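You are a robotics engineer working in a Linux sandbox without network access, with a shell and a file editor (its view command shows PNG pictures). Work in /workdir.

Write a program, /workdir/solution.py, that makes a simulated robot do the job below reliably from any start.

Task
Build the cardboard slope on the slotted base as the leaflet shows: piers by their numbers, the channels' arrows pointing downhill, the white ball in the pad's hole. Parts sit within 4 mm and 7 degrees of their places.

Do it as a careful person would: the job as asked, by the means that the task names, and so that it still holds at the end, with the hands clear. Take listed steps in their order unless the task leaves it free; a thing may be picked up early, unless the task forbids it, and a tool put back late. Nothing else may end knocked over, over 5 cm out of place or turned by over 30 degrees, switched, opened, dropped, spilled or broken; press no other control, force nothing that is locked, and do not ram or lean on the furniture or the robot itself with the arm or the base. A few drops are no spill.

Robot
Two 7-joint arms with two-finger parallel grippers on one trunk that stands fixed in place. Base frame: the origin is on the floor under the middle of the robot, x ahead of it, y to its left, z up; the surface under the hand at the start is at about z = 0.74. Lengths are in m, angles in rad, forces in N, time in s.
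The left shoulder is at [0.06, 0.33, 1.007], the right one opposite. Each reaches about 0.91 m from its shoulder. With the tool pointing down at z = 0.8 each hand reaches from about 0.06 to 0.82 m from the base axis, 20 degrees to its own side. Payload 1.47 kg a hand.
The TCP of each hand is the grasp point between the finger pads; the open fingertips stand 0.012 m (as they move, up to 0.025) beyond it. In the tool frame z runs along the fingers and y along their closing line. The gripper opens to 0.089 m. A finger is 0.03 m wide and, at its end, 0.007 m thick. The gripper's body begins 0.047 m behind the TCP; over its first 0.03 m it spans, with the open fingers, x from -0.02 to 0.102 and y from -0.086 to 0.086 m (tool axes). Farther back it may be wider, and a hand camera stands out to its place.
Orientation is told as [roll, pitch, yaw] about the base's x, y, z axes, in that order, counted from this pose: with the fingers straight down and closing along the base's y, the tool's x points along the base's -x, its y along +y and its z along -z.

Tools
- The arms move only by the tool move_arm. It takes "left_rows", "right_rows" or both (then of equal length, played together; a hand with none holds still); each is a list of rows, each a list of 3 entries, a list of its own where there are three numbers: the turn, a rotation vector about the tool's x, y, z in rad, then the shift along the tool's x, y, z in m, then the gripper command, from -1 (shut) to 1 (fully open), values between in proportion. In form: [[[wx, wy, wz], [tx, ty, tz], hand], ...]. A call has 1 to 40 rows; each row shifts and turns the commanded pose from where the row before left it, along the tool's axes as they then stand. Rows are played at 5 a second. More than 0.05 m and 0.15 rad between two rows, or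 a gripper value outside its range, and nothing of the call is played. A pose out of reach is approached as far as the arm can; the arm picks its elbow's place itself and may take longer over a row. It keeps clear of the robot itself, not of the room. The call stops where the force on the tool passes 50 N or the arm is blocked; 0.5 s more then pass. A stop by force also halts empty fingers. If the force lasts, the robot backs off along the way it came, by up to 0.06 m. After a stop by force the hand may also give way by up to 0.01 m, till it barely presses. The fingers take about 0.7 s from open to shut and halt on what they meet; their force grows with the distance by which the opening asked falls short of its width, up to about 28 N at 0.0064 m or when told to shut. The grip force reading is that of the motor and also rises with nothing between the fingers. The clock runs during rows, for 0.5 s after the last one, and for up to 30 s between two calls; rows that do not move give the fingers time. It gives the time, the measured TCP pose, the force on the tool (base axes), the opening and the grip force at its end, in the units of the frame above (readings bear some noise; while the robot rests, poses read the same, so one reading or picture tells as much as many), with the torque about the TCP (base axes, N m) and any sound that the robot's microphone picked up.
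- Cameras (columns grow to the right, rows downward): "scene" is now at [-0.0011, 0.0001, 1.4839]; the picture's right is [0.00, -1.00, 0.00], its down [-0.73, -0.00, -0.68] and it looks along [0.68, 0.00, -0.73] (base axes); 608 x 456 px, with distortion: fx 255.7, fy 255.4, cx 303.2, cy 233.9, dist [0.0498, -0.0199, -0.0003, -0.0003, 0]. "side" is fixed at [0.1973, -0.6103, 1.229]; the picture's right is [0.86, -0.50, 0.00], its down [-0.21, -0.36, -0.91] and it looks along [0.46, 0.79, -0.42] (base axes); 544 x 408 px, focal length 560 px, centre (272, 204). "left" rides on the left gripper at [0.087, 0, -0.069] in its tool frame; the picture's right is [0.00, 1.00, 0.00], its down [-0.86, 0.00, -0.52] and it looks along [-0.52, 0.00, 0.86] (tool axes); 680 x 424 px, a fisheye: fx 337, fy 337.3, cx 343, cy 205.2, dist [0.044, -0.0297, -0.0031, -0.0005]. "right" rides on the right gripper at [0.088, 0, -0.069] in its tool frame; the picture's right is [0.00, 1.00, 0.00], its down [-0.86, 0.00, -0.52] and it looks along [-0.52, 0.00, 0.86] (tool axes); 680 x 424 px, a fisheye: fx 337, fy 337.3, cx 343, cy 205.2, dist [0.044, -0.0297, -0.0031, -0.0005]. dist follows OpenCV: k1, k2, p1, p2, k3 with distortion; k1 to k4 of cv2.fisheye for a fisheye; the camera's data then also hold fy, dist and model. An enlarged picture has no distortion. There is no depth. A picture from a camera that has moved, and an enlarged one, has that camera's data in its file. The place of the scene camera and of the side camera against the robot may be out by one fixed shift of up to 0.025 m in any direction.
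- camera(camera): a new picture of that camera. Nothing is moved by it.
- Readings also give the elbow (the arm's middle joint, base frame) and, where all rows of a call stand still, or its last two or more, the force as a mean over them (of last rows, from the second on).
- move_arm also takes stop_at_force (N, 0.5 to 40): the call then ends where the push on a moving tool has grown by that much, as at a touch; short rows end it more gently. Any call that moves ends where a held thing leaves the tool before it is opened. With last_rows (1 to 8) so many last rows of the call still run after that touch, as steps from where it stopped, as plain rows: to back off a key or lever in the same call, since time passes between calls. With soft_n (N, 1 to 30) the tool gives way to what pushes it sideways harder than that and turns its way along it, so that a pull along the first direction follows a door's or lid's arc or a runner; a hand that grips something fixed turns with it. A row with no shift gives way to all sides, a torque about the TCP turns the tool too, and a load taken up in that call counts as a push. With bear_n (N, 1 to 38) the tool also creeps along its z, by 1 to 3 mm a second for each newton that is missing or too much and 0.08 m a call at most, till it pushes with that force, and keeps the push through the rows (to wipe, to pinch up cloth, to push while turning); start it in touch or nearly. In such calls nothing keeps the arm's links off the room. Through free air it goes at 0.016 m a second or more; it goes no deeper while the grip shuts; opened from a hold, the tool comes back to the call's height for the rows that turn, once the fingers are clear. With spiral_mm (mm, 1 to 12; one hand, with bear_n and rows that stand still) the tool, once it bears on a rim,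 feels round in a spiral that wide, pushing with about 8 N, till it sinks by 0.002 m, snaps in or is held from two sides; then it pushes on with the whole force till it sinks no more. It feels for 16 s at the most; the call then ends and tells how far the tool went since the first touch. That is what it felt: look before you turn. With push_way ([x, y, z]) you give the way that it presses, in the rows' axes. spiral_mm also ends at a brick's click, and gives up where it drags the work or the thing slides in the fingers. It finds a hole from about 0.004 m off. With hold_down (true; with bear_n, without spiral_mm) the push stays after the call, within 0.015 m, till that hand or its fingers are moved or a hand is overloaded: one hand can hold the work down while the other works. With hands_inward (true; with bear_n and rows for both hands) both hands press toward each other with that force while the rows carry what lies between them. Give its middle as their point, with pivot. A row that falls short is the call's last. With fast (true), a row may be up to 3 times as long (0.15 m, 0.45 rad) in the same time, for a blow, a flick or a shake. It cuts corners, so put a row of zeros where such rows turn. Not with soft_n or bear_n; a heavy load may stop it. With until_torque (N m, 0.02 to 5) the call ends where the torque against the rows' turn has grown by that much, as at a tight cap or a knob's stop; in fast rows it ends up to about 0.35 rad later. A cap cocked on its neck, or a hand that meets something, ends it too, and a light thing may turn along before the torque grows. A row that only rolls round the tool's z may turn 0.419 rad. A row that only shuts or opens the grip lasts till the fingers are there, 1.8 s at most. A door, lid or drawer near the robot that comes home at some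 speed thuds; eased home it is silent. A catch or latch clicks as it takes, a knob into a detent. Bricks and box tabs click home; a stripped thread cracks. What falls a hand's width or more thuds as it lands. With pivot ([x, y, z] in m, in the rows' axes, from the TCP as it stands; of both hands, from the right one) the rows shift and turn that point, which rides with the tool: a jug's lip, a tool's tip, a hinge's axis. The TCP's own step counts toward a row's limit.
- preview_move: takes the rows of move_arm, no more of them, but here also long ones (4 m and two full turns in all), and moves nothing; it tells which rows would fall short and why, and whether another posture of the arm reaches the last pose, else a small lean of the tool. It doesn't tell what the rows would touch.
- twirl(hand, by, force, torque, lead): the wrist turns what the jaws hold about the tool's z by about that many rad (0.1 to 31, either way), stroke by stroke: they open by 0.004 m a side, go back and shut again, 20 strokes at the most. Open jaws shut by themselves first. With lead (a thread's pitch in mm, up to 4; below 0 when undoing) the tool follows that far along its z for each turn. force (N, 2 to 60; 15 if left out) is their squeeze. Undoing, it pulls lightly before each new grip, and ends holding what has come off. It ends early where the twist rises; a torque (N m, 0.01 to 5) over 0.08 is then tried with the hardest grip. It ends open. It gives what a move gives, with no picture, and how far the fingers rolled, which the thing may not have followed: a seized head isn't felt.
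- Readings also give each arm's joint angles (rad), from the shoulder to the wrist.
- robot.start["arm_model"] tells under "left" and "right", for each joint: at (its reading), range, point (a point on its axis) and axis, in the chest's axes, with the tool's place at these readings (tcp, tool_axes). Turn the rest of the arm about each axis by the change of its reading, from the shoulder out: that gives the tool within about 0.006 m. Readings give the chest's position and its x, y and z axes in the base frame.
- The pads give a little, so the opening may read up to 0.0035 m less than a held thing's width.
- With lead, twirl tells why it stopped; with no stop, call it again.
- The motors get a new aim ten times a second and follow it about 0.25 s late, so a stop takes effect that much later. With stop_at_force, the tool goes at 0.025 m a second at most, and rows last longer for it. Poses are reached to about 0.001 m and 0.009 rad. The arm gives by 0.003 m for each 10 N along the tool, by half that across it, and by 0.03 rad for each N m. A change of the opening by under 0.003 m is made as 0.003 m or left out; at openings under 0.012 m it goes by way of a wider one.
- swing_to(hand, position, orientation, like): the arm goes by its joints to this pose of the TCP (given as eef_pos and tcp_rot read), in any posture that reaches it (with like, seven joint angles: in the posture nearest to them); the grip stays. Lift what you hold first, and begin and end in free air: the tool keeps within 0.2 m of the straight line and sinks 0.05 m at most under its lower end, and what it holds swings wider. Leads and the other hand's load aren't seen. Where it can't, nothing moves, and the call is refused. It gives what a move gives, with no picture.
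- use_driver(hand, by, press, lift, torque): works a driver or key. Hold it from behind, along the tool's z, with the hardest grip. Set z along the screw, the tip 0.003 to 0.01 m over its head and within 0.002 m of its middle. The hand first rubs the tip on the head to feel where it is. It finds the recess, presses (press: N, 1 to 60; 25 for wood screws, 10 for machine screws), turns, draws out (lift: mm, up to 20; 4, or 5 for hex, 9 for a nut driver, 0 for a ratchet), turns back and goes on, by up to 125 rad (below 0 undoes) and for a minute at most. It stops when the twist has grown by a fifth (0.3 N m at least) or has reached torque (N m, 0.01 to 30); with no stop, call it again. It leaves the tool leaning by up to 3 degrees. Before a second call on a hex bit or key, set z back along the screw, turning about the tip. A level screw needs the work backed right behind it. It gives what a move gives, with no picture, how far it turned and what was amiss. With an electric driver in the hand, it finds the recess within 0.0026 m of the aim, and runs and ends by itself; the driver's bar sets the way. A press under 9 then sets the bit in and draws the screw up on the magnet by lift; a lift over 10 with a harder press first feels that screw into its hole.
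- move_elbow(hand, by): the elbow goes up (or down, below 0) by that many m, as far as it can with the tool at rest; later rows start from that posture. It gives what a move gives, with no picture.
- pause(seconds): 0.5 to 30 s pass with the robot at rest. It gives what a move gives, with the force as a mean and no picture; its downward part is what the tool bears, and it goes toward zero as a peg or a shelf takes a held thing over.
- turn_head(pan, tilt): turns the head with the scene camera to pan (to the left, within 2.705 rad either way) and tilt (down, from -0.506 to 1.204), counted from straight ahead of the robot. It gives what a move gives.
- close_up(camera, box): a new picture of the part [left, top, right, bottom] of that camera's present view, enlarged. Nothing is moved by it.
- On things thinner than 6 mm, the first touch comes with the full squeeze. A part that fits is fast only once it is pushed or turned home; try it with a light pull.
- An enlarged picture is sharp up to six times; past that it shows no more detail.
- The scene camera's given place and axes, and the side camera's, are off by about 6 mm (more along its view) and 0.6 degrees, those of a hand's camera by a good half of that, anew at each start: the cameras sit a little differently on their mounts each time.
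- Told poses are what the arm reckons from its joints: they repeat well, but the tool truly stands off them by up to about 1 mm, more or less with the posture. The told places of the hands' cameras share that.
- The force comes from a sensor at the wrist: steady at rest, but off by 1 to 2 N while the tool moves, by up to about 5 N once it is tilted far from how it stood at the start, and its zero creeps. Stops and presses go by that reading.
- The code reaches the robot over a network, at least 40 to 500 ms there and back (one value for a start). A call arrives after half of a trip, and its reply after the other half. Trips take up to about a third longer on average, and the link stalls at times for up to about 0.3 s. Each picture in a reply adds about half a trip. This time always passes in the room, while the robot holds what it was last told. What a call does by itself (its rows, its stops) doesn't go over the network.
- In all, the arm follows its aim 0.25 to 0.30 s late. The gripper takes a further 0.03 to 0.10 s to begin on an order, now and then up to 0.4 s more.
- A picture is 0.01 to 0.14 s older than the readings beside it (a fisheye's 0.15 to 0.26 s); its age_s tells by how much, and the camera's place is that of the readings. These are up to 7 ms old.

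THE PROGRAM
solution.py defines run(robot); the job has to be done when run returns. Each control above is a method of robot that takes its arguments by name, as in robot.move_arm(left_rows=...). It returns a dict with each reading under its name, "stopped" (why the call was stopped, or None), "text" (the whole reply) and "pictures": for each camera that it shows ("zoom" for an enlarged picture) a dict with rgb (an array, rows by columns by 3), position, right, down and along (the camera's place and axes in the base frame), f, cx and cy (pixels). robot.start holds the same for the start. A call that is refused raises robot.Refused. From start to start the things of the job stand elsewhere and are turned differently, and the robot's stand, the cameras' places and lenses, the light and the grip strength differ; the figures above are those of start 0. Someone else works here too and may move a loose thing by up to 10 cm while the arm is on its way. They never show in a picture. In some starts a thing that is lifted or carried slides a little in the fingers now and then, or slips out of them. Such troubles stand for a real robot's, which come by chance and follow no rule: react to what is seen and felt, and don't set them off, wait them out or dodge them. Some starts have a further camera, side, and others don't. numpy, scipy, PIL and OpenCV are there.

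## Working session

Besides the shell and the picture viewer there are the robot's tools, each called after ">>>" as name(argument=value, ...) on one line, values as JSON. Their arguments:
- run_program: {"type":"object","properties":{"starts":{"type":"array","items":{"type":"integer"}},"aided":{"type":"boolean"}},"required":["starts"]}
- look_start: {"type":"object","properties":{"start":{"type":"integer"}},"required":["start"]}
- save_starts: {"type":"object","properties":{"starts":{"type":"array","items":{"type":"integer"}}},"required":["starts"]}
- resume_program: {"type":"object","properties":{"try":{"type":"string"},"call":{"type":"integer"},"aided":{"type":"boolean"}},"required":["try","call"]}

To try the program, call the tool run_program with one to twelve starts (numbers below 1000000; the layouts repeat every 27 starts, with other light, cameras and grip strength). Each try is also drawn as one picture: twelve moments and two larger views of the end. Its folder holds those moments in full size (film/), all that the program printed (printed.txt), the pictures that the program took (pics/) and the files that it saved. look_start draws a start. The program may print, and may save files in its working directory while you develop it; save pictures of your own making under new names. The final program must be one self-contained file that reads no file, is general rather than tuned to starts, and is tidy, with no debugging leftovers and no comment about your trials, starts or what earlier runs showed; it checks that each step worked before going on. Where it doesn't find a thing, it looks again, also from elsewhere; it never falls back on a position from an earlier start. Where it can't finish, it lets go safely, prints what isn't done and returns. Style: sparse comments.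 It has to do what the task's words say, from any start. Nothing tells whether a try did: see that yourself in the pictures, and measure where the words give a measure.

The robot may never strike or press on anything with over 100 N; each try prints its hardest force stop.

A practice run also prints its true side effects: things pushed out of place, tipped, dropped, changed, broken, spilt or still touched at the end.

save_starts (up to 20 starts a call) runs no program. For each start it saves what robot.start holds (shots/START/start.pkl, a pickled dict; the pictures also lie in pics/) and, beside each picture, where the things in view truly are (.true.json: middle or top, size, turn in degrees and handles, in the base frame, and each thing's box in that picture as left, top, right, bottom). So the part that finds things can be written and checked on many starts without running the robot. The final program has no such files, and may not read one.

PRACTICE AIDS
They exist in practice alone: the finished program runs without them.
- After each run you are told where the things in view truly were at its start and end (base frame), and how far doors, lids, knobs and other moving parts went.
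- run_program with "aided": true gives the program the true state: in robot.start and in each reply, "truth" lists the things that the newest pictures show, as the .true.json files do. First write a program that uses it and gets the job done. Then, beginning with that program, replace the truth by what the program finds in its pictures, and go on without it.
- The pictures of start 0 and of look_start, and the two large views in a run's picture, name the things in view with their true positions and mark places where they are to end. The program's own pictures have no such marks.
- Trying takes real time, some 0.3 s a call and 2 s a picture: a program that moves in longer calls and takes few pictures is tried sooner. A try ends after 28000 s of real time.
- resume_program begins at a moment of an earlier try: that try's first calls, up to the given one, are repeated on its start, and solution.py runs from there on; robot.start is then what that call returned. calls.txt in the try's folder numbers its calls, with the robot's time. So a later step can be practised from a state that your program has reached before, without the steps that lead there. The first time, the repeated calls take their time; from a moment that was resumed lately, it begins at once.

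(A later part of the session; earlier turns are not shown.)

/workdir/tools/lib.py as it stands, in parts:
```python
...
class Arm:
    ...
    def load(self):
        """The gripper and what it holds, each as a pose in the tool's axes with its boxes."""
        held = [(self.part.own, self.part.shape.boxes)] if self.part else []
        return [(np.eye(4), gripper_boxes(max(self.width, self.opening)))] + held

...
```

View /workdir/runs/045_start106/film.png

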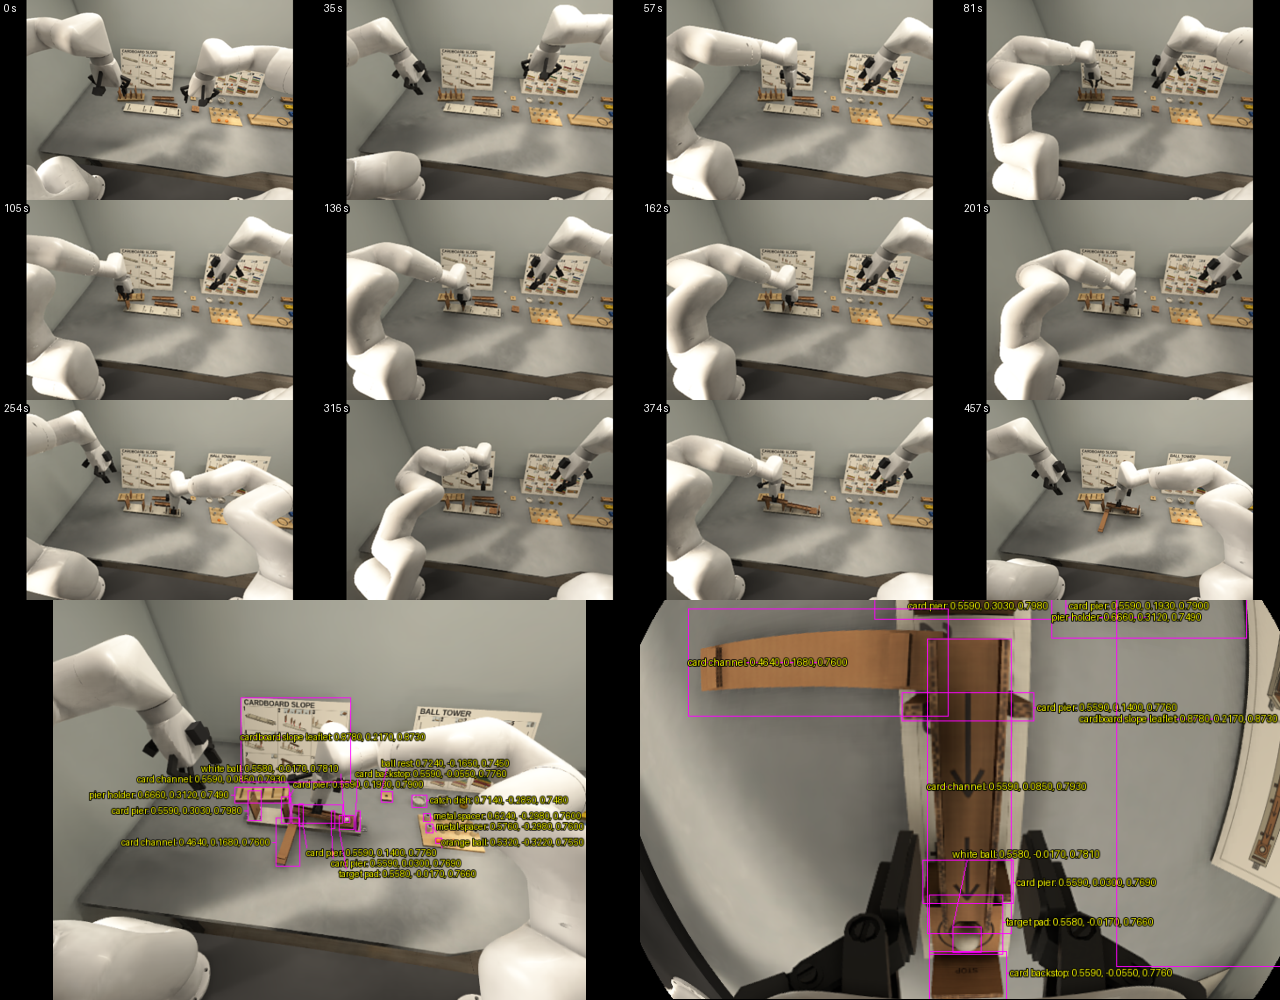

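```bash
cd /workdir; cat src/f_plan.py src/g_scene.py
```

```text
# A grip's tool is its pose in the part's axes.
Grip = collections.namedtuple("Grip", "cost tool width opening")
Plan = collections.namedtuple("Plan", "cost hand grip goal")
ALL_ROUND = range(-165, 195, 15)


def leaning(yaw, pitch, roll=0):
    """Tool axes that lean by roll across the closing line, and by pitch about it (degrees)."""
    return attitude(yaw * DEG) @ rot((roll * DEG, 0, 0)) @ rot((0, pitch * DEG, 0))


def pinch(cost, point, angles, beyond, width, margin):
    """The grip whose fingertips end so far beyond the point; lengths in mm."""
    tool = pose(np.array(point) * MM, leaning(*angles)) @ pose(UP * (beyond * MM - fingertip(width * MM)))
    return Grip(cost, tool, width * MM, (width + 2 * margin) * MM)


def dip(pitch, roll=0, width=0):
    """How far the lowest corner of the leaning fingertips lies under their middle, in mm."""
    return 13.5 * np.sin(abs(pitch) * DEG) + (width / 2 + 9) * np.sin(abs(roll) * DEG)


def card_grips(card):
    """By the faces, best over the top; and, for a card that has fallen over, by the sides."""
    top = card.boxes[0, 1, 2] / MM
    for yaw, pitch, depth in itertools.product((90, -90), signed(0, 10, 20, 28, 35, 45), (30, 24, 18, 13)):
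        yield pinch(abs(pitch) / 8 + (30 - depth) / 6, (0, 0, top - depth / 2), (yaw, pitch), depth / 2, 6, 7)
    for yaw, pitch, y, z in itertools.product((90, -90), ALL_ROUND, signed(0, 17), (top - 10, top / 2, 9)):
        yield pinch(10 + abs(pitch) / 20, (0, y, z), (yaw, pitch), 7, 6, 6)
    for yaw, pitch, z in itertools.product((0, 180), range(-170, 190, 10), (top - 10, top / 2, 12)):
        yield pinch(16, (0, 0, z), (yaw, pitch), 8, 52, 5)
        if 35 < abs(pitch) < 145:
            over = -np.sign(leaning(yaw, pitch)[0, 2]) * (dip(abs(pitch) - 90) - 2)
            for extra, margin in ((0, 5), (2, 2.5)):
                yield pinch(18 + extra, (over, 0, z), (yaw, pitch), 0, 52, margin)


def channel_grips():
    """Across both walls, also with the hand rolled away from what stands beside it; or by one wall.

    A channel that has fallen over is taken between floor and wall tops, from underneath, or by a cleat."""
    for yaw, pitch, along in itertools.product((0, 180), signed(0, 8, 16, 24), signed(0, 15, 30, 50)):
        cost = abs(pitch) / 5 + (along / 22) ** 2
        for extra, low, margin in ((0, 5, 6), (1, 5, 3), (2, 9.5, 3), (4, 9.5, 1.5)):
            yield pinch(cost + extra, (along, 0, max(low, 3 + dip(pitch))), (yaw, pitch), 0, 30, margin)
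        for roll in signed(10, 18):
            yield pinch(cost + 20 + abs(roll) / 4, (along, 0, 2 + dip(pitch, roll, 33)), (yaw, pitch, roll), 0, 31.5, 4)
        for side in (-1, 1):
            yield pinch(cost + 30, (along, 13.5 * side, 11 + dip(pitch)), (yaw, pitch), 0, 3, 4)
            yield pinch(cost + 10, (along, 0, 12.5), (yaw, pitch, 90 * side), -4, 13, 4)
        yield pinch(cost + 10, (along, 0, 16 - dip(pitch)), (yaw, pitch, 180), 0, 30, 4)
    for yaw, pitch, along in itertools.product((90, -90), ALL_ROUND, signed(65)):
        if abs(pitch) >= 90:
            yield pinch(30, (along, 0, 5.5 - dip(pitch)), (yaw, pitch), 0, 9, 4)


def pad_grips():
    for yaw, (extra, margin) in itertools.product(range(0, 360, 90), ((0, 6), (1, 3))):
        for pitch in signed(0, 10, 20):
            yield pinch(abs(pitch) / 3 + extra, (0, 0, 7 + dip(pitch)), (yaw, pitch), 0, 50, margin)
        for pitch in ALL_ROUND:
            height = 8 + (dip(pitch) - 5) * (1 if abs(pitch) < 90 else -1)
            yield pinch(20 + dip(pitch) / 2 + extra, (0, 0, height), (yaw, pitch), 0, 50, margin)


def ball_grips():
    """With a leaning hand, the ball sits toward the fingertips' lower corner; beside a wall, toward their side."""
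    for yaw, pitch, (extra, beyond, margin) in itertools.product(range(0, 360, 10), signed(0, 12, 22, 32, 42, 52, 60),
                                                                 ((0, 5, 7), (1.5, 5, 3), (8, 3, 2.5))):
        excess = dip(pitch) + beyond * np.cos(pitch * DEG) - (BALL_RADIUS - 1.5)
        for aside in [excess / np.sin(pitch * DEG) if excess > 0 else 0] + signed(9) * (pitch == 0):
            point = leaning(yaw, pitch)[:, 0] * aside
            cost = abs(pitch) / 8 + abs(aside) / (5 if pitch else 1) + extra
            yield pinch(cost, point, (yaw, pitch), beyond, 2 * BALL_RADIUS, margin)


def presses(part):
    """Shut fingertips on the middle of a part, as grips of no width."""
    points = carry(part.frame, part.shape.points)
    top = points[np.linalg.norm((points - part.middle)[:, :2], axis=1) < 0.016, 2].max()
    place = (*part.middle[:2], top + fingertip(0))
    return [Grip(0, inverse(part.frame) @ pose(place, attitude(yaw * DEG)), 0, 0) for yaw in range(0, 360, 30)]


@functools.lru_cache(maxsize=None)
def grips(shape):
    """The grips on a shape that leave it clear of the knuckles."""
    if shape is BALL:
        return list(ball_grips())
    choice = channel_grips() if shape is CHANNEL else pad_grips() if shape is PAD else card_grips(shape)
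    points = shape.points[::3]
    return [grip for grip in choice
            if box_distance(carry(inverse(grip.tool), points), gripper_boxes(grip.width + 2 * MM)).min() > -MM]


def seat(name):
    """Where a part belongs, in the base's axes."""
    if name in SLOTS:
        return pose((SLOTS[name] * MM, 0, SLOT_FLOOR * MM))
    if name == "pad":
        return pose((PAD_AT * MM, 0, DECK * MM))
    if name == "ball":
        return pose((PAD_AT * MM, 0, (DECK + 16 + 6.9) * MM))
    high, low = (np.array([SLOTS[pier] + 3, 0, SLOT_FLOOR + HEIGHTS[pier] - NOTCH]) * MM for pier in PIERS_UNDER[name])
    slope = rot((0, np.arctan2(high[2] - low[2], low[0] - high[0]), 0))
    return pose((high + low) / 2, slope) @ pose((-3.2 * MM, 0, -6 * MM))


def like_turns(shape, holds):
    """For each hold, the turns that the part may have at its goal; a ball's leave the tool nearly upright."""
    if shape is not BALL:
        return np.repeat(shape.turns[:, None], len(holds), 1)
    backs = np.array([pose(axes=hold[:3, :3].T) for hold in holds])
    return np.array([pose(axes=leaning(yaw, pitch)) @ backs for pitch in signed(0, 10) for yaw in (0, 180)])


def posture_cost(hand, frames):
    """Grows as the arm nears the end of its reach or of its wrist's turn, and as the tool leans."""
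    length, spare, upright = stretch(hand, frames), np.pi - np.abs(wrist_turn(hand, frames)), -frames[..., 2, 2]
    wrist = frames[..., :3, 3] - 0.247 * frames[..., :3, 2]
    barred = (length > LONGEST_STRETCH) | (length < 0.27) | (spare < 0.32) | (upright < 0.49) | (wrist[..., 1] > 0.45)
    cost = (np.maximum(length - 0.595, 0) / 0.012) ** 2 + 3 * np.maximum(0.7 - spare, 0) + 4 * (1 - upright)
    return np.where(barred, np.inf, cost)


class Obstacles:
    """Things and clutter as clouds of points, to tell how near a gripper or a part comes to them."""

    def __init__(self, things, clutter):
        clouds = [carry(thing.frame, thing.shape.points) for thing in things]
        clouds.append(np.concatenate([clutter * (1, 1, 0) + UP * (TABLE + z * MM) for z in (4, 12, 20)]))
        self.owners = np.repeat(np.arange(len(clouds)), [len(cloud) for cloud in clouds])
        self.points = np.concatenate(clouds).astype(np.float32)
        self.count, self.known = len(clouds), {}

    def gaps(self, frame, boxes, far=0.03):
        """The distances, up to far, from the boxes at this frame to each obstacle."""
        local = carry(inverse(frame).astype(np.float32), self.points)
        near = ((local > boxes[:, 0].min(0) - far) & (local < boxes[:, 1].max(0) + far)).all(1)
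        gaps = np.full(self.count, far)
        np.minimum.at(gaps, self.owners[near], box_distance(local[near], boxes.astype(np.float32)))
        return gaps

    def crowding(self, frame, opening):
        """The cost of having the gripper there. It may brush or enclose another thing only as a last resort."""
        key = (*np.round(frame, 4).flat, opening)
        if lowest(frame, gripper_boxes(opening)) < TABLE + 0.6 * MM:
            return np.inf
            between = box(13, opening / 2 / MM, (-20, fingertip(opening) / MM))
            gaps = self.gaps(frame, np.r_[gripper_boxes(opening), [between]], 0.008) / MM
            costs = np.maximum(6 - gaps, 0) ** 2 / 8 + (gaps < 0.6) * (60 - 10 * gaps)
            self.known[key] = np.inf if gaps.min() < -9 else costs.sum()


def lowered(frame, shape):
    return shifted(frame, UP * (TABLE - lowest(frame, shape.boxes)))


def tipped(stages):
    """Stages on the table for a part that the hand can't turn all the way; let go there, it falls into place."""
    goals = {}
    for spot in [spot for spot in stages if spot.carrier is None][:12]:
        for axis, angle in itertools.product(np.flatnonzero(np.abs(spot.frame[2, :3]) < 0.5), signed(50, 65, 90)):
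            middle = pose(spot.shape.middle)
            frame = spot.frame @ middle @ pose(axes=rot(np.eye(3)[axis] * angle * DEG)) @ inverse(middle)
            goals[spot.at(lowered(frame, spot.shape))] = stages[spot] + (angle / 20) ** 2
    return goals


def slides(part, obstacles):
    """Where a part can be slid to; that costs the less, the more room it has there, and least for a flat card."""
    goals, thin = {}, part.lies_flat and part.level
    for angle in range(0, 360, 30):
        frames = [shifted(part.frame, rot(UP * angle * DEG)[:, 0] * way) for way in np.linspace(0.01, 0.05, 5)]
        rooms = [obstacles.gaps(frame, part.shape.boxes).min() for frame in frames]
        if min(rooms) > -2 * MM * (not thin):
            goals[part.at(frames[-1])] = (90 if thin else 140) - rooms[-1] / MM
    return goals


def cost_of(plan):
    return plan.cost if plan else np.inf


def best_plan(part, goals, obstacles, failed=(), limit=np.inf, choice=None):
    """The cheapest hand and grip that take the part to one of the goals, which come with costs of their own."""
    if not goals:
        return None
    choice, spots = choice or grips(part.shape), list(goals)
    holds = np.array([grip.tool for grip in choice])
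    starts, turns = part.frame @ holds, like_turns(part.shape, holds)
    ends = np.array([spot.frame @ turns @ holds for spot in spots]).reshape(-1, *turns.shape)
    costs = np.array([posture_cost(hand, starts) + posture_cost(hand, ends)
                      + 0.2 * np.abs(wrist_turn(hand, ends) - wrist_turn(hand, starts)) for hand in HANDS])
    costs += np.array([grip.cost for grip in choice]) + np.array(list(goals.values()))[:, None, None]
    for hand, tool in failed:
        costs[HANDS.index(hand)] += 10 * (np.abs(starts - tool).max((1, 2)) < 0.12)
    best, at_start = Plan(limit, None, None, None), {}
    for h, s, t, g in zip(*np.unravel_index(costs.argsort(None), costs.shape)):
        cost, grip = costs[h, s, t, g], choice[g]
        if cost >= best.cost:
            break
        if g not in at_start:
            at_start[g] = obstacles.crowding(starts[g], grip.opening)
        if cost + at_start[g] < best.cost:
            cost += at_start[g] + obstacles.crowding(ends[s, t, g], grip.width + LET_GO)
            if cost < best.cost:
                best = Plan(cost, HANDS[h], grip, spots[s].at(spots[s].own @ turns[t, g], spots[s].carrier))
    return best if best.hand else None


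PIERS = ("pier 1", "pier 2", "pier 3", "pier 4")
ORDER = (*PIERS, "pad", "backstop", "lower channel", "upper channel", "ball")
SHAPES = {"base": BASE, "holder": HOLDER, "leaflet 1": LEAFLET, "leaflet 2": LEAFLET, "pad": PAD,
          "lower channel": CHANNEL, "upper channel": CHANNEL, "ball": BALL, **CARDS}
# By shape: the yaws and the area to search, and the fit that a wide picture has to give.
SEARCHES = {BASE: ((-130, -49, 1.5), np.array([(0.42, -0.25), (0.78, 0.3)]), 0.6),
            LEAFLET: ((-110, -69, 1.5), np.array([(0.65, -0.8), (1.0, 0.3)]), 0.55),
            HOLDER: ((-180, 0, 3), BENCH, 0.45), PAD: ((0, 90, 6), BENCH, 0.33), CHANNEL: ((0, 180, 3), BENCH, 0.3)}


class Scene:
    """What is known of the table: the things by name, other clutter, and the places where things were missed."""

    def __init__(self):
        self.things = {name: Thing(name, shape, flat(*BENCH.mean(0))) for name, shape in SHAPES.items()}
        self.clutter = self.misses = np.zeros((0, 3))

    def __getitem__(self, name):
        return self.things[name]

    def others(self, *things):
        return [thing for thing in self.things.values()
                if thing not in things and thing.known and getattr(thing.carrier, "known", True)]

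    def riders(self, carrier):
        return [thing for thing in self.things.values() if thing.known and thing.carrier is carrier]

    def twins(self, thing):
        return [other for other in self.others(thing) if other.shape is thing.shape]

    def obstacles(self, *things):
        return Obstacles(self.others(*things), self.clutter)

    def seat(self, part):
        return part.at(seat(part.name), self["base"])

    def slots(self, part):
        return [part.at(slot, self["holder"]) for slot in HOLDER_SLOTS if part.name in CARDS and self["holder"].known]

    def missing(self):
        """The parts that are yet to be built in, in the leaflet's order."""
        if GIVEN_UP: return [self[name] for name in ORDER if self[name] not in self.riders(self["base"]) and name not in GIVEN_UP]  #DBG
        return [self[name] for name in ORDER if self[name] not in self.riders(self["base"])]

    def seek(self, thing, view):
        """Poses for the thing, upright and apart from its twin: the best first, those where it was missed later."""
        others, found = self.others(thing), []
        if thing.shape is BALL:
            found = [ball for ball in search_ball(view, others) if ball.fit > 0.43]
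        elif thing.shape in SEARCHES:
            yaws, area, needed = SEARCHES[thing.shape]
            found = [spot for spot in search(view, thing, yaws, area, others) if spot.fit > needed]
        for twin in self.twins(thing):
            found = [spot for spot in found if twin.distance(spot.middle) > 0.005
                     and (twin.shape is not LEAFLET or np.linalg.norm(twin.middle - spot.middle) > 0.3)]
        return sorted(found, key=lambda spot: 0.15 * self.times_missed(spot.middle) - spot.fit)

    def times_missed(self, point):
        return np.sum(np.linalg.norm(self.misses - point, axis=1) < 0.013)

    def rest(self, part):
        """Takes a part that was found nearly in a slot, in its seat or flat on the table to be just there."""
        for spot in [self.seat(part)] + self.slots(part):
            if part.is_at(spot, 5 if part.shape is BALL else 3):
                part.put(spot)
                return
        axes, middle = part.frame[:3, :3], part.middle
        upright = np.abs(axes[2]).argmax()
        tilt = np.cross(axes[:, upright] * np.sign(axes[2, upright]), UP)
        height = TABLE + (part.shape.high - part.shape.middle)[upright]
        if part.shape is not BALL and np.linalg.norm(tilt) < 4 * DEG and middle[2] < height + 3 * MM:
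            part.frame = pose((*middle[:2], height), rot(tilt) @ axes) @ pose(-part.shape.middle)

    def clearings(self, part, obstacles):
        """Poses for the part on the table beside the base, those with the most room first."""
        lying = pose(axes=rot((0, 90 * DEG * (part.name in CARDS), 0))) @ pose(-part.shape.middle)
        places = carry(self["base"].frame, list(itertools.product((-0.2, -0.1, 0, 0.1, 0.2), (-0.11, 0.11), (0,))))
        frames = [lowered(flat(x, y, yaw * DEG) @ lying, part.shape) for x, y, _ in places for yaw in range(0, 360, 45)]
        rooms = [obstacles.gaps(frame, part.shape.boxes, 0.05).min() - 0.02 * abs(frame[1, 3]) for frame in frames]
        return [part.at(frames[k]) for k in np.argsort(rooms)[::-1][:32] if rooms[k] > 0.008]

    def topmost(self, part):
        """The part itself, or else one that lies over it and has to go first."""
        lifted = np.concatenate([carry(shifted(part.frame, UP * rise), part.shape.points) for rise in (0.01, 0.02)])
        for other in self.others(part):
            if other.name in ORDER and other.middle[2] > part.middle[2] and other.distance(lifted).min() < -MM:
                return part if part.shape is BALL else self.topmost(other)
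        return part

    def plan(self, part, failed, aside=False):
        """The next transfer of a part: to its seat, or to a spot from which it is easier to take there."""
        obstacles, seated = self.obstacles(part), {self.seat(part): 0}
        plan = None if aside else best_plan(part, seated, obstacles, failed)
        if cost_of(plan) < 36:
            return plan
        free = [slot for slot in self.slots(part)
                if obstacles.gaps(shifted(slot.frame, UP * 0.02), part.shape.boxes).min() > 0.004]
        onward = {spot: best_plan(spot, seated, obstacles, limit=36) for spot in free + self.clearings(part, obstacles)}
        stages = {spot: 15 + second.cost for spot, second in onward.items() if second}
        plan = best_plan(part, stages, obstacles, failed, cost_of(plan)) or plan
        if cost_of(plan) > 60 and part.shape is not BALL:
            plan = best_plan(part, tipped(stages), obstacles, failed, cost_of(plan)) or plan
            plan = best_plan(part, slides(part, obstacles), obstacles, failed, cost_of(plan), presses(part)) or plan
        return plan

    def next_plan(self, failed):
        """The next transfer in the leaflet's present step. A pier that is hard to take waits for the other piers."""
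        plans = []
        for wanted in [part for part in self.missing() if part.name in PIERS] or self.missing()[:1]:
            part = self.topmost(wanted)
            plans.append(self.plan(part, failed[part], aside=part is not wanted))
            if cost_of(plans[-1]) < 100:
                break
        return min(plans, key=cost_of)

    def name_channels(self):
        """Swaps the two loose channels if each is then handier for its place."""
        pair = self["lower channel"], self["upper channel"]

        def cost(channel, part):
            obstacles = self.obstacles(channel, *pair[:part is pair[1]], part)
            return min(cost_of(best_plan(channel, {self.seat(part): 0}, obstacles)), 100)

        if sum(map(cost, pair[::-1], pair)) < sum(map(cost, pair, pair)):
            pair[0].own, pair[1].own = pair[1].own, pair[0].own
```

```bash
cd /workdir; cat src/e_arm.py src/d_dbg.py
```

```text
class Setback(Exception):
    """A step didn't work out, so the part is tried again."""


class Stuck(Exception):
    """The job can't be finished."""


def attitude(yaw, lean=(0, 0)):
    """Tool axes: fingers down, turned by yaw, then leant by a level rotation vector."""
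    return rot((*lean, 0)) @ rot(UP * yaw) @ POINTING_DOWN


def yaw_and_lean(axes):
    lean = unit(np.cross(-UP, axes[:, 2])) * np.arccos(np.clip(-axes[2, 2], -1, 1))
    return yaw_of(rot(-lean) @ axes @ POINTING_DOWN), lean[:2]


SHOULDERS = {"left": np.array([0.06, 0.33, 1.007]), "right": np.array([0.06, -0.33, 1.007])}
WIDEST, LET_GO = 0.089, 0.01
LONGEST_STRETCH = 0.628


def azimuth(hand, point):
    return np.arctan2(point[1] - SHOULDERS[hand][1], point[0] - SHOULDERS[hand][0])


def arm_line(hand, frames):
    """The way from the shoulder to the tool's axis at the wrist, along the tool's x, y and z."""
    x, y, z = np.einsum("...ji,...j->i...", frames[..., :3, :3], frames[..., :3, 3] - SHOULDERS[hand])
    return x, y, z - 0.247


def stretch(hand, frames):
    """How far the wrist joint is from the shoulder."""
    x, y, z = arm_line(hand, frames)
    return np.hypot(np.hypot(x, y) - 0.076, z)


def wrist_turn(hand, frames):
    """How far the wrist is turned from the middle of its range, with the elbow up; it rises with the tool's yaw."""
    x, y, _ = arm_line(hand, frames)
    return np.arctan2(y, x)


def path(hand, start, goal, shift, turn):
    """Poses from start to goal, in steps of at most shift and turn, the way round that the wrist can go."""
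    (yaw, lean), (goal_yaw, goal_lean) = yaw_and_lean(start[:3, :3]), yaw_and_lean(goal[:3, :3])
    swing = (goal_yaw - yaw + np.pi) % (2 * np.pi) - np.pi
    side = 1 if hand == "left" else -1
    turns = [(side * wrist_turn(hand, frame) + np.pi + 0.3) % (2 * np.pi) for frame in (start, goal)]
    swing += 2 * np.pi * np.round((side * (turns[1] - turns[0]) - swing) / (2 * np.pi))
    way = goal[:3, 3] - start[:3, 3]
    count = int(np.ceil(max(np.linalg.norm(way) / shift, (abs(swing) + np.linalg.norm(goal_lean - lean)) / turn, 1)))
    return [pose(start[:3, 3] + t * way, attitude(yaw + t * swing, lean + t * (goal_lean - lean)))
            for t in np.arange(1, count + 1) / count]


def within_reach(hand, frame):
    """The pose, drawn toward the shoulder if the arm would be at full stretch."""
    excess = max(stretch(hand, frame) - LONGEST_STRETCH - 0.006, 0)
    return shifted(frame, 1.05 * excess * unit((SHOULDERS[hand] + 0.247 * frame[:3, 2] - frame[:3, 3]) * (1, 1, 0)))


def way_out(frame):
    """The steepest way up that keeps both fingers beside what is between them, per metre of rise."""
    way = UP - frame[:3, 1] * frame[2, 1]
    return way / way[2]


def nearest_on(frames, point):
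    """The pose along a line of poses that is nearest to the point, and the row that it lies in."""
    poses = [nudged(a, t * difference(a, b)) for a, b in zip(frames, frames[1:]) for t in np.linspace(0, 1, 11)]
    index = np.argmin([np.linalg.norm(frame[:3, 3] - point) for frame in poses])
    return poses[index], index // 11


class Arm:
    """One arm with its gripper and camera. The frame is where its tool is, the aim where it was told to be."""

    def __init__(self, rig, hand):
        self.rig, self.hand = rig, hand
        self.side = 1 if hand == "left" else -1
        self.aim, self.opening, self.part = self.frame, WIDEST, None
        self.lens = Lens()
        self.sight = View(rig.readings["pictures"][hand], self.lens)
        self.mount = inverse(self.frame) @ self.sight.told

    def reading(self, name):
        return np.array(self.rig.readings[f"{self.hand}_{name}"])

    @property
    def frame(self):
        axes = Rotation.from_euler("xyz", self.reading("tcp_rot")).as_matrix() @ POINTING_DOWN
        return pose(self.reading("eef_pos"), axes)

    @property
    def width(self):
        return float(self.reading("grip_width"))

    @property
    def grips_something(self):
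        return self.width > self.opening + 1.2 * MM and self.reading("grasp_force") > 3

    @property
    def wound(self):
        """Whether the elbow has wandered, or the wrist is at the end of its turn."""
        joints = np.abs(self.reading("joint angles"))
        return joints[2] > 0.55 or joints[6] > 3.0

    def load(self):
        """The gripper and what it holds, each as a pose in the tool's axes with its boxes."""
        held = [(self.part.own, self.part.shape.boxes)] if self.part else []
        return [(np.eye(4), gripper_boxes(max(self.width, self.opening)))] + held

    def rows(self, frames):
        grip = float(np.clip(2 * self.opening / WIDEST - 1, -1, 1))
        steps = [difference(a, b) for a, b in zip(frames, frames[1:])]
        return [[step[3:].tolist(), step[:3].tolist(), grip] for step in steps]

    def move(self, *goals, shift=0.03, turn=0.13, **options):
        """Goes through the goals; returns why it was stopped on the way, or None."""
        route = [self.aim]
        for goal in goals:
            route += path(self.hand, route[-1], goal, shift, turn)
        for first in range(0, len(route) - 1, 40):
            frames = [self.aim] + route[first + 1:first + 41]
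            stopped = self.rig.call("move_arm", **{self.hand + "_rows": self.rows(frames)}, **options)["stopped"]
            reached, row = nearest_on(frames, self.frame[:3, 3])
            self.aim = reached if stopped else frames[-1]
            miss = np.abs(difference(self.aim, self.frame))
            if np.any(miss > play(2.5, 1.5)) or "bear_n" in options or "measured one" in (stopped or ""):
                self.aim = self.frame
            if self.part and not self.grips_something:
                part, self.part = self.part, None
                part.put(part.at(frames[max(row - 4, 0)] @ part.own), known=False)
                raise Setback(f"the {part.name} slipped from the fingers")
            if stopped:
                return stopped
            if np.any(miss > play(15, 5)) and "bear_n" not in options:
                raise Setback(f"the {self.hand} arm fell short")
        return None

    def go(self, *goals, **options):
        stopped = self.move(*goals, **options)
        if stopped:
            raise Setback(f"the {self.hand} arm was stopped: {stopped}")

    def step(self, by, **options):
        return self.move(shifted(self.aim, by), **options)

    def settle(self, goal, point):
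        """Corrects the aim, in free air, till that point of the tool is where the goal has it."""
        if np.abs(difference(self.frame, goal)[3:]).max() > 0.6 * DEG:
            self.move(goal @ inverse(self.frame) @ self.aim, shift=0.01)
        for _ in range(3):
            miss = (carry(goal, point) - carry(self.frame, point)) / MM
            if np.all(np.abs(miss) < (0.65, 0.65, 1.5)):
                break
            self.step(np.round(miss - 0.1 * np.sign(miss)) * MM, shift=0.01)

    def grip(self, opening):
        self.opening = max(opening, 0)
        self.move(self.aim)

    def release(self, spot, known=True):
        self.part.put(spot, known)
        self.part = None
        self.grip(self.width + LET_GO)
        self.back_off()

    def back_off(self):
        self.step(way_out(self.aim) * 0.035, shift=0.007)

    def swing(self, frame, last_joint):
        """Goes by its joints to the pose, with the elbow up; if that is refused, it goes there in a line."""
        place, angles = frame[:3, 3].tolist(), Rotation.from_matrix(frame[:3, :3] @ POINTING_DOWN).as_euler("xyz")
        like = np.array([-self.side * azimuth(self.hand, place), 0.2, 0, 1.7, 0, 1.3, last_joint])
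        try:
            self.rig.call("swing_to", hand=self.hand, position=place, orientation=angles.tolist(), like=like.tolist())
            self.aim = self.frame
        except Setback:
            log("NOTE swing refused")  #DBG
            self.go(frame)

    def look(self, point=None, radius=None):
        """The camera's whole picture, or an enlarged one of so much about a point."""
        if radius is None:
            reply = self.rig.robot.camera(camera=self.hand)
        else:
            self.sight.told = self.frame @ self.mount
            half = np.clip(self.sight.focal[0] * np.arctan2(radius, np.linalg.norm(point - self.sight.eye)), 55, 200)
            middle = np.clip(self.sight.project(point), half, self.sight.size - half)
            frame = [int(edge) for edge in np.r_[middle - half, middle + half]]
            reply = self.rig.robot.close_up(camera=self.hand, box=frame)
        picture = reply["pictures"][self.hand if radius is None else "zoom"]
        view = View(picture, self.lens, [(arm.frame, gripper_boxes(arm.width)) for arm in self.rig.arms])
        keep_view(self.hand, picture, view, reply)  #DBG
        return view


class Rig:
    def __init__(self, robot):
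        self.robot, self.readings = robot, robot.start
        self.readings = prepare(robot) or self.readings  #DBG
        self.arms = [Arm(self, hand) for hand in HANDS]

    def call(self, control, **arguments):
        try:
            self.readings = getattr(self.robot, control)(**arguments)
        except self.robot.Refused as refusal:
            raise Setback(f"{control} was refused: {refusal}") from refusal
        log_call(self, control, arguments)  #DBG
        return self.readings


import pickle, time
np.set_printoptions(precision=2, suppress=True, linewidth=220)
_LOG = []
_COUNT = [0, 0]
_TRUTH = [None]
_TILTS = {}


def log(*a):
    if not _LOG:
        _LOG.append(open("log.txt", "w"))
    print(*a, file=_LOG[0], flush=True)


def fmt(frame):
    return "%s %s" % (np.round(frame[:3, 3] * 1000, 1), np.round(Rotation.from_matrix(frame[:3, :3]).as_euler("xyz") / DEG, 1))


def fmd(d):
    return "%s %s" % (np.round(d[:3] * 1000, 1), np.round(d[3:] / DEG, 1))


def keep_view(hand, picture, view, reply):
    _COUNT[0] += 1
    _COUNT[1] += 1
    view.number = _COUNT[0]
    _TRUTH[0] = reply.get("truth")
    for t in _TRUTH[0] or []:
        if t["name"] in ("card pier", "card backstop") and t.get("tilt", 0) < 8:
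            key = round(t["size"][2] * 1000)
            if abs(_TILTS.get(key, 0) - t.get("tilt", 0)) >= 2:
                log("NOTE tilt", key, t["tilt"], "%.0f %.0f %.0f" % tuple(np.array(t["centre"]) * 1000))
                _TILTS[key] = t["tilt"]
    ok, png = cv2.imencode(".png", np.ascontiguousarray(picture["rgb"]))
    pickle.dump((hand, {**picture, "rgb": png}, view.lens.frame, view.lens.gains, view.screens), open("v%03d.pkl" % view.number, "wb"))
    log("    #%d view" % _COUNT[1], view.number, hand)


def keep_state(tag, views, things, part=None, point=None):
    things = list(things) + [part] * (part is not None and part not in things)
    pickle.dump((tag, [v.number for v in views], [(t.name, t.frame, getattr(t.carrier, "name", getattr(t.carrier, "hand", None))) for t in things]), open("s%03d.pkl" % views[0].number, "wb"))
    if tag in ("fallen", "outlook"):
        pickle.dump((part.name, point, _TRUTH[0], [v.frame for v in views]), open("%s%03d.pkl" % (tag[0], views[0].number), "wb"))


def versus(thing, full=False):
    word = {"pi": "pier", "ba": "backstop", "lo": "channel", "up": "channel", "pa": "pad", "ho": "holder"}[thing.name[:2]] if thing.name not in ("ball", "base") else {"ball": "white ball", "base": "base"}[thing.name]
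    rows = [t for t in _TRUTH[0] or [] if word in t["name"] and "centre" in t and ("holder" in t["name"]) == (word == "holder")]
    if thing.name in CARDS:
        rows = [t for t in rows if abs(max(t["size"]) * 1000 - max(HEIGHTS[thing.name], 52)) < 0.5]
    if not rows:
        return ""
    t = min(rows, key=lambda t: np.linalg.norm(thing.middle - t["centre"]))
    return "vs truth %s" % np.round((thing.middle - t["centre"]) * 1000, 1) + (" %s" % {k: v for k, v in t.items() if k in ("centre", "yaw", "tilt", "foot_top_z")} if full else "")


DROPS = []
ALL_DROPS = ["pier 1", "pier 2", "pier 3", "pier 4", "pad", "backstop", "lower channel", "upper channel", "ball"]
GIVEN_UP = []
SEED = 2


RESUME = None


def prepare(robot):
    if RESUME:
        out = dict(robot.pause(seconds=0.5))
        out["pictures"] = {hand: robot.camera(camera=hand)["pictures"][hand] for hand in HANDS}
        return out


def resume(builder):
    if not RESUME:
        return False
    import base64
    key = tuple(np.round(builder.left.frame[:2, 3], 2)) + tuple(np.round(builder.right.frame[:2, 3], 2))
    states = pickle.loads(base64.b64decode(RESUME))
    name, things, lost, lenses, bases, clutter, given_up, _ = min(states, key=lambda s: np.abs(np.array(s[-1]) - key).sum())
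    log("NOTE resume", name)
    S = builder.scene
    for a, f, c in things:
        S[a].put(S[a].at(f))
    for a, f, c in things:
        if c in S.things:
            S[a].put(S[a].at(inverse(S[c].frame) @ f, S[c]))
    S[lost[0]].put(S[lost[0]].at(lost[1]), False)
    for arm in builder.rig.arms:
        arm.lens.frame, arm.lens.gains = lenses[arm.hand]
        builder.bases[arm] = bases[arm.hand]
    S.clutter = clutter
    GIVEN_UP.extend(given_up)
    return True


def maybe_drop(builder, arm, goal):
    part = arm.part
    if part.name in DROPS:
        DROPS.remove(part.name)
        r = np.random.default_rng(int(abs(builder.rig.robot.start["left_eef_pos"][1]) * 1e5) * 20 + len(DROPS) + 1000003 * SEED)
        way = [arm.aim, builder.raised(arm, arm.aim), builder.raised(arm, goal), goal]
        steps = [f for a, b in zip(way, way[1:]) for f in path(arm.hand, a, b, 0.03, 0.13)]
        k = int(r.random() * (len(steps) - 1))
        arm.go(*steps[:k + 1], shift=0.031, turn=0.131)
        log("NOTE test drop", part.name, k, len(steps))
        arm.opening = arm.width + 4 * MM
        arm.go(*steps[k + 1:k + 6], shift=0.031, turn=0.131)


def log_call(rig, control, arguments):
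    r = rig.readings
    _COUNT[1] += 1
    for arm in rig.arms:
        if arguments.get("hand") == arm.hand or arm.hand + "_rows" in arguments:
            y, l = yaw_and_lean(arm.frame[:3, :3])
            opts = {k: v for k, v in arguments.items() if "rows" not in k and k not in ("hand", "position", "orientation", "like")}
            log("    #%d %.0fs %s %s y%.1f l%s w%.1f/%.0f F%s e%.2f J%s %s %s" % (_COUNT[1], r["time"], arm.hand[0], np.round(arm.frame[:3, 3] * 1000, 1), y / DEG, np.round(l / DEG, 1),
                arm.width * 1000, arm.reading("grasp_force"), np.round(arm.reading("ft_force"), 1), arm.reading("elbow")[1], np.round(arm.reading("joint angles"), 1), opts or "", (r["stopped"] or "")[:60]))
            for line in r["text"].splitlines():
                if any(w in line.lower() for w in ("sound", "thud", "short", "click", "since the first", "left the")):
                    log("      TEXT", line[:250])
```

```bash
cd /workdir; cat tools/chan.py; python tools/chan.py 044 045; ls start0/pics; python - <<'E'
import json,glob
for f in glob.glob('start0/pics/*.true.json')[:1] or glob.glob('shots/*/pics/*scene*.true.json')[:1]:
    print(f)
    for t in json.load(open(f)):
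        if any(w in t['name'] for w in ('channel','base','pier')): print(t)
E
```

```text
import re,glob,sys,numpy as np
def vec(s): return np.array(s.split(),float)
rows=[]
for r in sys.argv[1:]:
  for d in sorted(glob.glob('/workdir/runs/%s_*'%r)):
    cur=None; recs={}
    for l in open(d+'/log.txt'):
        m=re.match(r'== (.*?) (left|right) .* to (\w+)',l)
        if m:
            cur=m.group(1) if 'channel' in m.group(1) and m.group(3)=='base' else None
            if cur: recs[cur]=dict(run=d.split('/')[-1],name=cur[:2],hand=m.group(2)[0],ins=[],sp=0)
        m=re.match(r'  (ready|down|SPIRAL) \[([^\]]*)\]',l)
        if m and cur:
            v=vec(m.group(2)); recs[cur][m.group(1)]=v[0]+v[2]*0.146
            if m.group(1)!='ready': recs[cur]['z']=v[2]
            if m.group(1)=='SPIRAL': recs[cur]['sp']=1
        m=re.match(r'  inspect .* channel .* dev \[([^\]]*)\].* vs truth \[([^\]]*)\]',l)
        if m and cur: recs[cur]['ins'].append((vec(m.group(1)),vec(m.group(2))))
        m=re.match(r'  review (.*? channel) [\d.]+ \[([^\]]*)\].* vs truth \[([^\]]*)\]',l)
        if m and m.group(1) in recs: recs[m.group(1)]['rev']=vec(m.group(2))[0]
    rows+=list(recs.values())
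A=[]
for r in rows:
    if 'rev' not in r or 'down' not in r: continue
    a=[r['ready'],r.get('SPIRAL',r['down']),r['ins'][-1][0][0],r['rev'],r['z']]; A.append(a+[r['name']=='up'])
    if '-v' in sys.argv or r['rev']>1.5: print(r['run'],r['name'],r['hand'],r['sp'],np.round(a,1))
A=np.array(A)
for k in (0,1): print('upper' if k else 'lower',(A[:,5]==k).sum(),'ready,down,after,review,z',A[A[:,5]==k,:5].mean(0).round(2),A[A[:,5]==k,:5].std(0).round(2))
print(np.corrcoef(A[:,:5].T).round(2))
000_left.json
000_left.png
000_right.json
000_right.png
000_scene.json
000_scene.png
000_side.json
000_side.png
shots/3/pics/000_scene.true.jsonTraceback (most recent call last):
  File "/workdir/tools/chan.py", line 7, in <module>
    for l in open(d+'/log.txt'):
             ~~~~^^^^^^^^^^^^^^
FileNotFoundError: [Errno 2] No such file or directory: '/workdir/runs/044_start86/log.txt'
Traceback (most recent call last):
  File "<stdin>", line 5, in <module>
  File "<stdin>", line 5, in <genexpr>
TypeError: string indices must be integers, not 'str'
```

```bash
cd /workdir; cat src/b_shapes.py | sed -n 1,216p
```

```text
LIGHT, RED, YELLOW, BROWN, BEVEL, EITHER = range(6)


def stroke(a, b, darker, facing=UP, tone=LIGHT, spacing=3.0):
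    """Samples of an edge from a to b (mm), as rows of place, tangent, darker side, tone, face normal."""
    a, b = np.array(a, float), np.array(b, float)
    count = max(1, round(np.linalg.norm(b - a) / spacing) - 1)
    along = (np.arange(count) + 1.0) / (count + 1)
    return [np.r_[(a + t * (b - a)) * MM, unit(b - a), darker, tone, facing] for t in along]


def polygon(corners, z, spacing=3.0):
    """The edges of a level figure that is dark inside if its corners run clockwise."""
    corners = np.c_[np.reshape(corners, (-1, 2)), np.full(np.size(corners) // 2, z)]
    return [row for a, b in zip(corners, np.roll(corners, -1, 0))
            for row in stroke(a, b, np.cross(unit(b - a), UP), spacing=spacing)]


def ring(inner, outer, z):
    angles = np.arange(24) * 15 * DEG
    circle = np.c_[np.cos(angles), np.sin(angles)] / np.cos(7.5 * DEG)
    return polygon(circle * inner, z) + polygon(circle[::-1] * outer, z)


class Shape:
    """A part as boxes, with the edges that a camera can find on it."""

    def __init__(self, boxes, tone=None, marks=(), radius=None, folds=1):
        self.boxes = np.array(boxes)
        self.turns = np.array([pose(axes=rot(UP * 2 * np.pi * k / folds)) for k in range(folds)])
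        self.tone, self.radius = tone, radius
        self.marks = np.array(marks).reshape(-1, 13)
        self.rim = self._rim() if tone is not None else np.zeros((0, 12))
        self.low, self.high = self.boxes[:, 0].min(0), self.boxes[:, 1].max(0)
        self.middle = (self.low + self.high) / 2
        self.corners = np.array([list(itertools.product(*b.T)) for b in self.boxes])
        self.points = surface_points(self.boxes, 8 * MM if len(self.boxes) > 20 else 4 * MM)
        self.enough = 20 if radius else max(25, len(self.edges(UP)) * 3 // 10)

    def _rim(self):
        rows, eye = [], np.eye(3)
        for corners, axis in itertools.product(self.boxes, range(3)):
            i, j = (axis + 1) % 3, (axis + 2) % 3
            length = corners[1, axis] - corners[0, axis]
            count = max(2, int(length / (2.5 * MM)))
            for a, b, k in itertools.product((0, 1), (0, 1), range(count)):
                point = np.zeros(3)
                point[[i, j]] = corners[a, i], corners[b, j]
                point[axis] = corners[0, axis] + length * (k + 1) / (count + 1)
                rows.append(np.r_[point, eye[axis], eye[i] * (2 * a - 1), eye[j] * (2 * b - 1)])
        rows = np.array(rows)
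        for a, b in ((1, 1), (1, -1), (-1, 1)):
            beside = rows[:, :3] + 0.1 * MM * (a * rows[:, 6:9] + b * rows[:, 9:12])
            rows = rows[box_distance(beside, self.boxes) > 0]
        return rows

    def edges(self, eye):
        """Edge samples seen from eye (own axes): place, tangent, the side where the tone falls, tone."""
        if self.radius:
            sight = unit(eye)
            first = unit(np.cross(sight, (0.3, 0.5, 0.8)))
            angles = np.arange(48)[:, None] * 7.5 * DEG
            out = np.cos(angles) * first + np.sin(angles) * np.cross(sight, first)
            sine = self.radius / np.linalg.norm(eye)
            points = self.radius * (out * np.sqrt(1 - sine ** 2) + sight * sine)
            return np.c_[points, np.cross(sight, out), out, np.full(48, EITHER)][out[:, 2] > -0.06]
        marks = self.marks[(unit(eye - self.marks[:, :3]) * self.marks[:, 10:]).sum(1) > 0.2, :10]
        sight = eye - self.rim[:, :3]
        rim = self.rim[((sight * self.rim[:, 6:9]).sum(1) > 0) != ((sight * self.rim[:, 9:12]).sum(1) > 0)]
        outline = np.c_[rim[:, :6], rim[:, 6:9] + rim[:, 9:12], np.full(len(rim), self.tone or 0)]
        outside = outline[:, :3] + 1.5 * MM * across(outline, eye)
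        rows = np.r_[marks, outline[np.isinf(first_hit(eye, outside, self.boxes))]]
        return rows[first_hit(eye, rows[:, :3], self.boxes) > 0.997]


def across(rows, eye):
    """For each edge sample, the way to its darker side, square to the line of sight."""
    ways = unit(np.cross(rows[:, 3:6], rows[:, :3] - eye))
    return ways * np.sign((ways * rows[:, 6:9]).sum(1))[:, None]


# Measures of the kit in mm. The base's x runs downhill, a channel's along its arrows.
DECK, SLOT_FLOOR, NOTCH, BALL_RADIUS = 18.0, 6.0, 10.0, 9.5
SLOTS = {"pier 1": -170.0, "pier 2": -60.0, "pier 3": -10.0, "pier 4": 100.0, "backstop": 185.3}
HEIGHTS = {"pier 1": 104.0, "pier 2": 88.0, "pier 3": 61.0, "pier 4": 45.0, "backstop": 60.0}
HOLDER_SLOTS = [pose((x * MM, 0, SLOT_FLOOR * MM)) for x in (-80, -40, 0, 40, 80)]
PIERS_UNDER = {"upper channel": ("pier 1", "pier 2"), "lower channel": ("pier 3", "pier 4")}
PAD_AT = 148.0
DIGITS = (
    (-162.3, -23.4, -162.3, -21, -158.2, -21, -158.2, -9.5, -162.2, -11.7, -162.3, -9.3, -158.2, -6.6,
     -154.9, -6.6, -154.9, -20.9, -151.1, -21, -151.1, -23.4),
    (-52.3, -23.4, -52.3, -21.2, -51.5, -19.4, -45.6, -13.7, -44.3, -11.5, -44.7, -9.6, -46.3, -8.8, -48.2, -9.3,
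     -49.3, -11.2, -52, -11.1, -51.6, -8.7, -48.8, -6.6, -45.5, -6.4, -43.2, -7, -41.1, -9.8, -41.4, -13,
     -48.6, -20.7, -40.9, -20.7, -40.9, -23.3),
    (2.5, -23.5, -0.8, -22, -2.3, -19, 0.7, -18.6, 2.9, -21, 5.8, -20.4, 6.4, -17.6, 4.8, -16.2, 2, -16, 2, -13.8,
     5.1, -13, 5.9, -10.4, 3.8, -8.7, 0.9, -11, -1.9, -10.8, 0, -7, 5.1, -6.3, 9, -8.8, 8.8, -12.7, 5.9, -14.8,
     9.1, -16.5, 9.6, -19.5, 7.6, -22.8),
    (87.7, -23.4, 87.6, -19.9, 80, -19.9, 80, -17.5, 87, -6.6, 90.7, -6.6, 90.7, -17.4, 93.1, -17.5, 93.1, -19.8,
     90.7, -19.9, 90.7, -23.4))
ARROW = np.array([(-25, -1.2), (-25, 1.2), (18, 1.2), (10, 6), (11, 8), (25.5, 1), (25.5, -1), (11, -8), (10, -6),
                  (18, -1.2)])
BARBS = np.array([(x + 11.5 + t * 6, side * (6.5 - t * 3), 9) for x in (-38, 38) for side in (-1, 1)
                  for t in (0, 0.5, 1)]) * MM


def base_shape():
    boxes = [box(200, 36, (0, DECK)), box(226, 13, (0, 8))]
    marks = polygon((-200, -36.1, 200, -36.1, 200, 36.1, -200, 36.1), DECK, 6.0)
    for side in (-1, 1):
        boxes += [box((PAD_AT + 26 * side, PAD_AT + 29.2 * side), 29.2, (DECK, DECK + 5)),
                  box((PAD_AT - 26, PAD_AT + 26), (26 * side, 29.2 * side), (DECK, DECK + 5))]
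        for x in SLOTS.values():
            marks += stroke((x + 3.8 * side, -27, DECK), (x + 3.8 * side, 27, DECK), (-side, 0, 0), tone=BEVEL)
            marks += stroke((x - 3, 26.75 * side, DECK), (x + 3, 26.75 * side, DECK), (0, -side, 0), spacing=2.0)
    return Shape(boxes, marks=marks + [row for digit in DIGITS for row in polygon(digit, DECK, 2.0)])


def card_shape(height, notch):
    ears = [box(3, (side * 17, side * 26), (height - notch, height)) for side in (-1, 1) if notch]
    return Shape([box(3, 26, (0, height - notch))] + ears, RED, folds=2)


def leaflet_shape():
    """A tent of two boards, as a stack of steps; its front foot lies along x and it rises toward y."""
    facing = unit(np.array([0, -265, 96.5]))
    steps = [box(210, (96.5 * z / 265, 193 - 96.5 * z / 265), (z - 12, z)) for z in range(10, 265, 10)]
    marks = stroke((-210, 0, 0.5), (210, 0, 0.5), (0, -1, 0), facing, spacing=8.0)
    for side in (-1, 1):
        marks += stroke((210 * side, 0, 0), (210 * side, 29, 80), (side, 0, 0), facing, spacing=8.0)
    return Shape(steps, marks=marks)


BASE, LEAFLET = base_shape(), leaflet_shape()
HOLDER = Shape([box(100, 36, (0, DECK))], YELLOW, folds=2)
CARDS = {name: card_shape(height, NOTCH * (name != "backstop")) for name, height in HEIGHTS.items()}
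CHANNEL = Shape([box(85, 15, (6, 9)), box(85, (12, 15), (9, 19)), box(85, (-15, -12), (9, 19)),
                 box((60.5, 69.5), 13, (0, 6)), box((-69.5, -60.5), 13, (0, 6))],
                RED, polygon(ARROW - (38, 0), 9) + polygon(ARROW + (38, 0), 9))
PAD = Shape([box(25, 25, (0, 16))], RED, ring(10.8, 12.5, 16) + ring(18.9, 20.5, 16), folds=4)
BALL = Shape([box(7.5, 7.5, 7.5)], radius=BALL_RADIUS * MM)


def fingertip(opening):
    """How far the fingertips stand beyond the TCP."""
    return np.interp(opening, [0, 0.015, 0.03, 0.05, 0.07, 0.089], [24.6, 25.1, 24.7, 22.6, 18.7, 12.3]) * MM


@functools.lru_cache(maxsize=256)
def gripper_boxes(opening):
    tip, half = fingertip(opening) / MM, opening / 2 / MM
    knuckle = np.interp(opening, [0, 0.022, 0.045, 0.089], [52, 60, 69, 86])
    boxes = []
    for side in (-1, 1):
        boxes += [box(13, (side * half, side * (half + 7)), (tip - 42, tip)),
                  box(16, (side * half, side * (half + 7)), (tip - 42, tip - 3)),
                  box(10, (side * half, side * (half + 14)), (tip - 42, tip - 9)),
                  box(15, (side * max(half - 8, 0), side * (half + 17)), (-47, tip - 42)),
                  box(8, (side * half, side * (half + 32)), (-47, tip - 52)),
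                  box(8, (side * half, side * knuckle), (-85, tip - 60))]
    return np.array(boxes + [box((-22, 33), 54, (-110, -46)), box((-55, -22), 16, (-120, -72)),
                             box(46, 46, (-260, -110)), box((72, 105), 14, (-90, -56))])


class Thing:
    """A shape at a pose, on its own or riding on a carrier. If it isn't known, the pose is where it was last."""

    def __init__(self, name, shape, own, carrier=None):
        self.name, self.shape, self.own, self.carrier = name, shape, own, carrier
        self.fit, self.known = 0.0, False

    @property
    def frame(self):
        return self.own if self.carrier is None else self.carrier.frame @ self.own

    @frame.setter
    def frame(self, frame):
        self.own = frame if self.carrier is None else inverse(self.carrier.frame) @ frame

    @property
    def middle(self):
        return carry(self.frame, self.shape.middle)

    @property
    def level(self):
        """Whether it lies on the table with one of its axes upright."""
        return np.abs(self.frame[2, :3]).max() > 0.9995 and lowest(self.frame, self.shape.boxes) < TABLE + 2.5 * MM

    @property
    def lies_flat(self):
        return self.name in CARDS and abs(self.frame[2, 0]) > 0.99

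    def at(self, own, carrier=None):
        return Thing(self.name, self.shape, own, carrier)

    def put(self, spot, known=True):
        self.own, self.carrier, self.known = spot.own, spot.carrier, known
        if self.shape is BALL:
            self.frame = pose(self.middle)

    def offset(self, spot):
        """The step from the spot's middle to the thing's, by the nearest of the poses that look the same."""
        middle = pose(self.shape.middle)
        steps = [difference(spot.frame @ middle, self.frame @ turn @ middle) for turn in self.shape.turns]
        return min(steps, key=lambda step: np.linalg.norm(step[3:])) * np.repeat((1, self.shape is not BALL), 3)

    def is_at(self, spot, shift=3, turn=4):
        return bool(np.all(np.abs(self.offset(spot)) < play(shift, turn)))

    def distance(self, points):
        return box_distance(carry(inverse(self.frame), points), self.shape.boxes)

    def hits(self, eye, points):
        back = inverse(self.frame)
        return first_hit(carry(back, eye), carry(back, points), self.shape.boxes)
```

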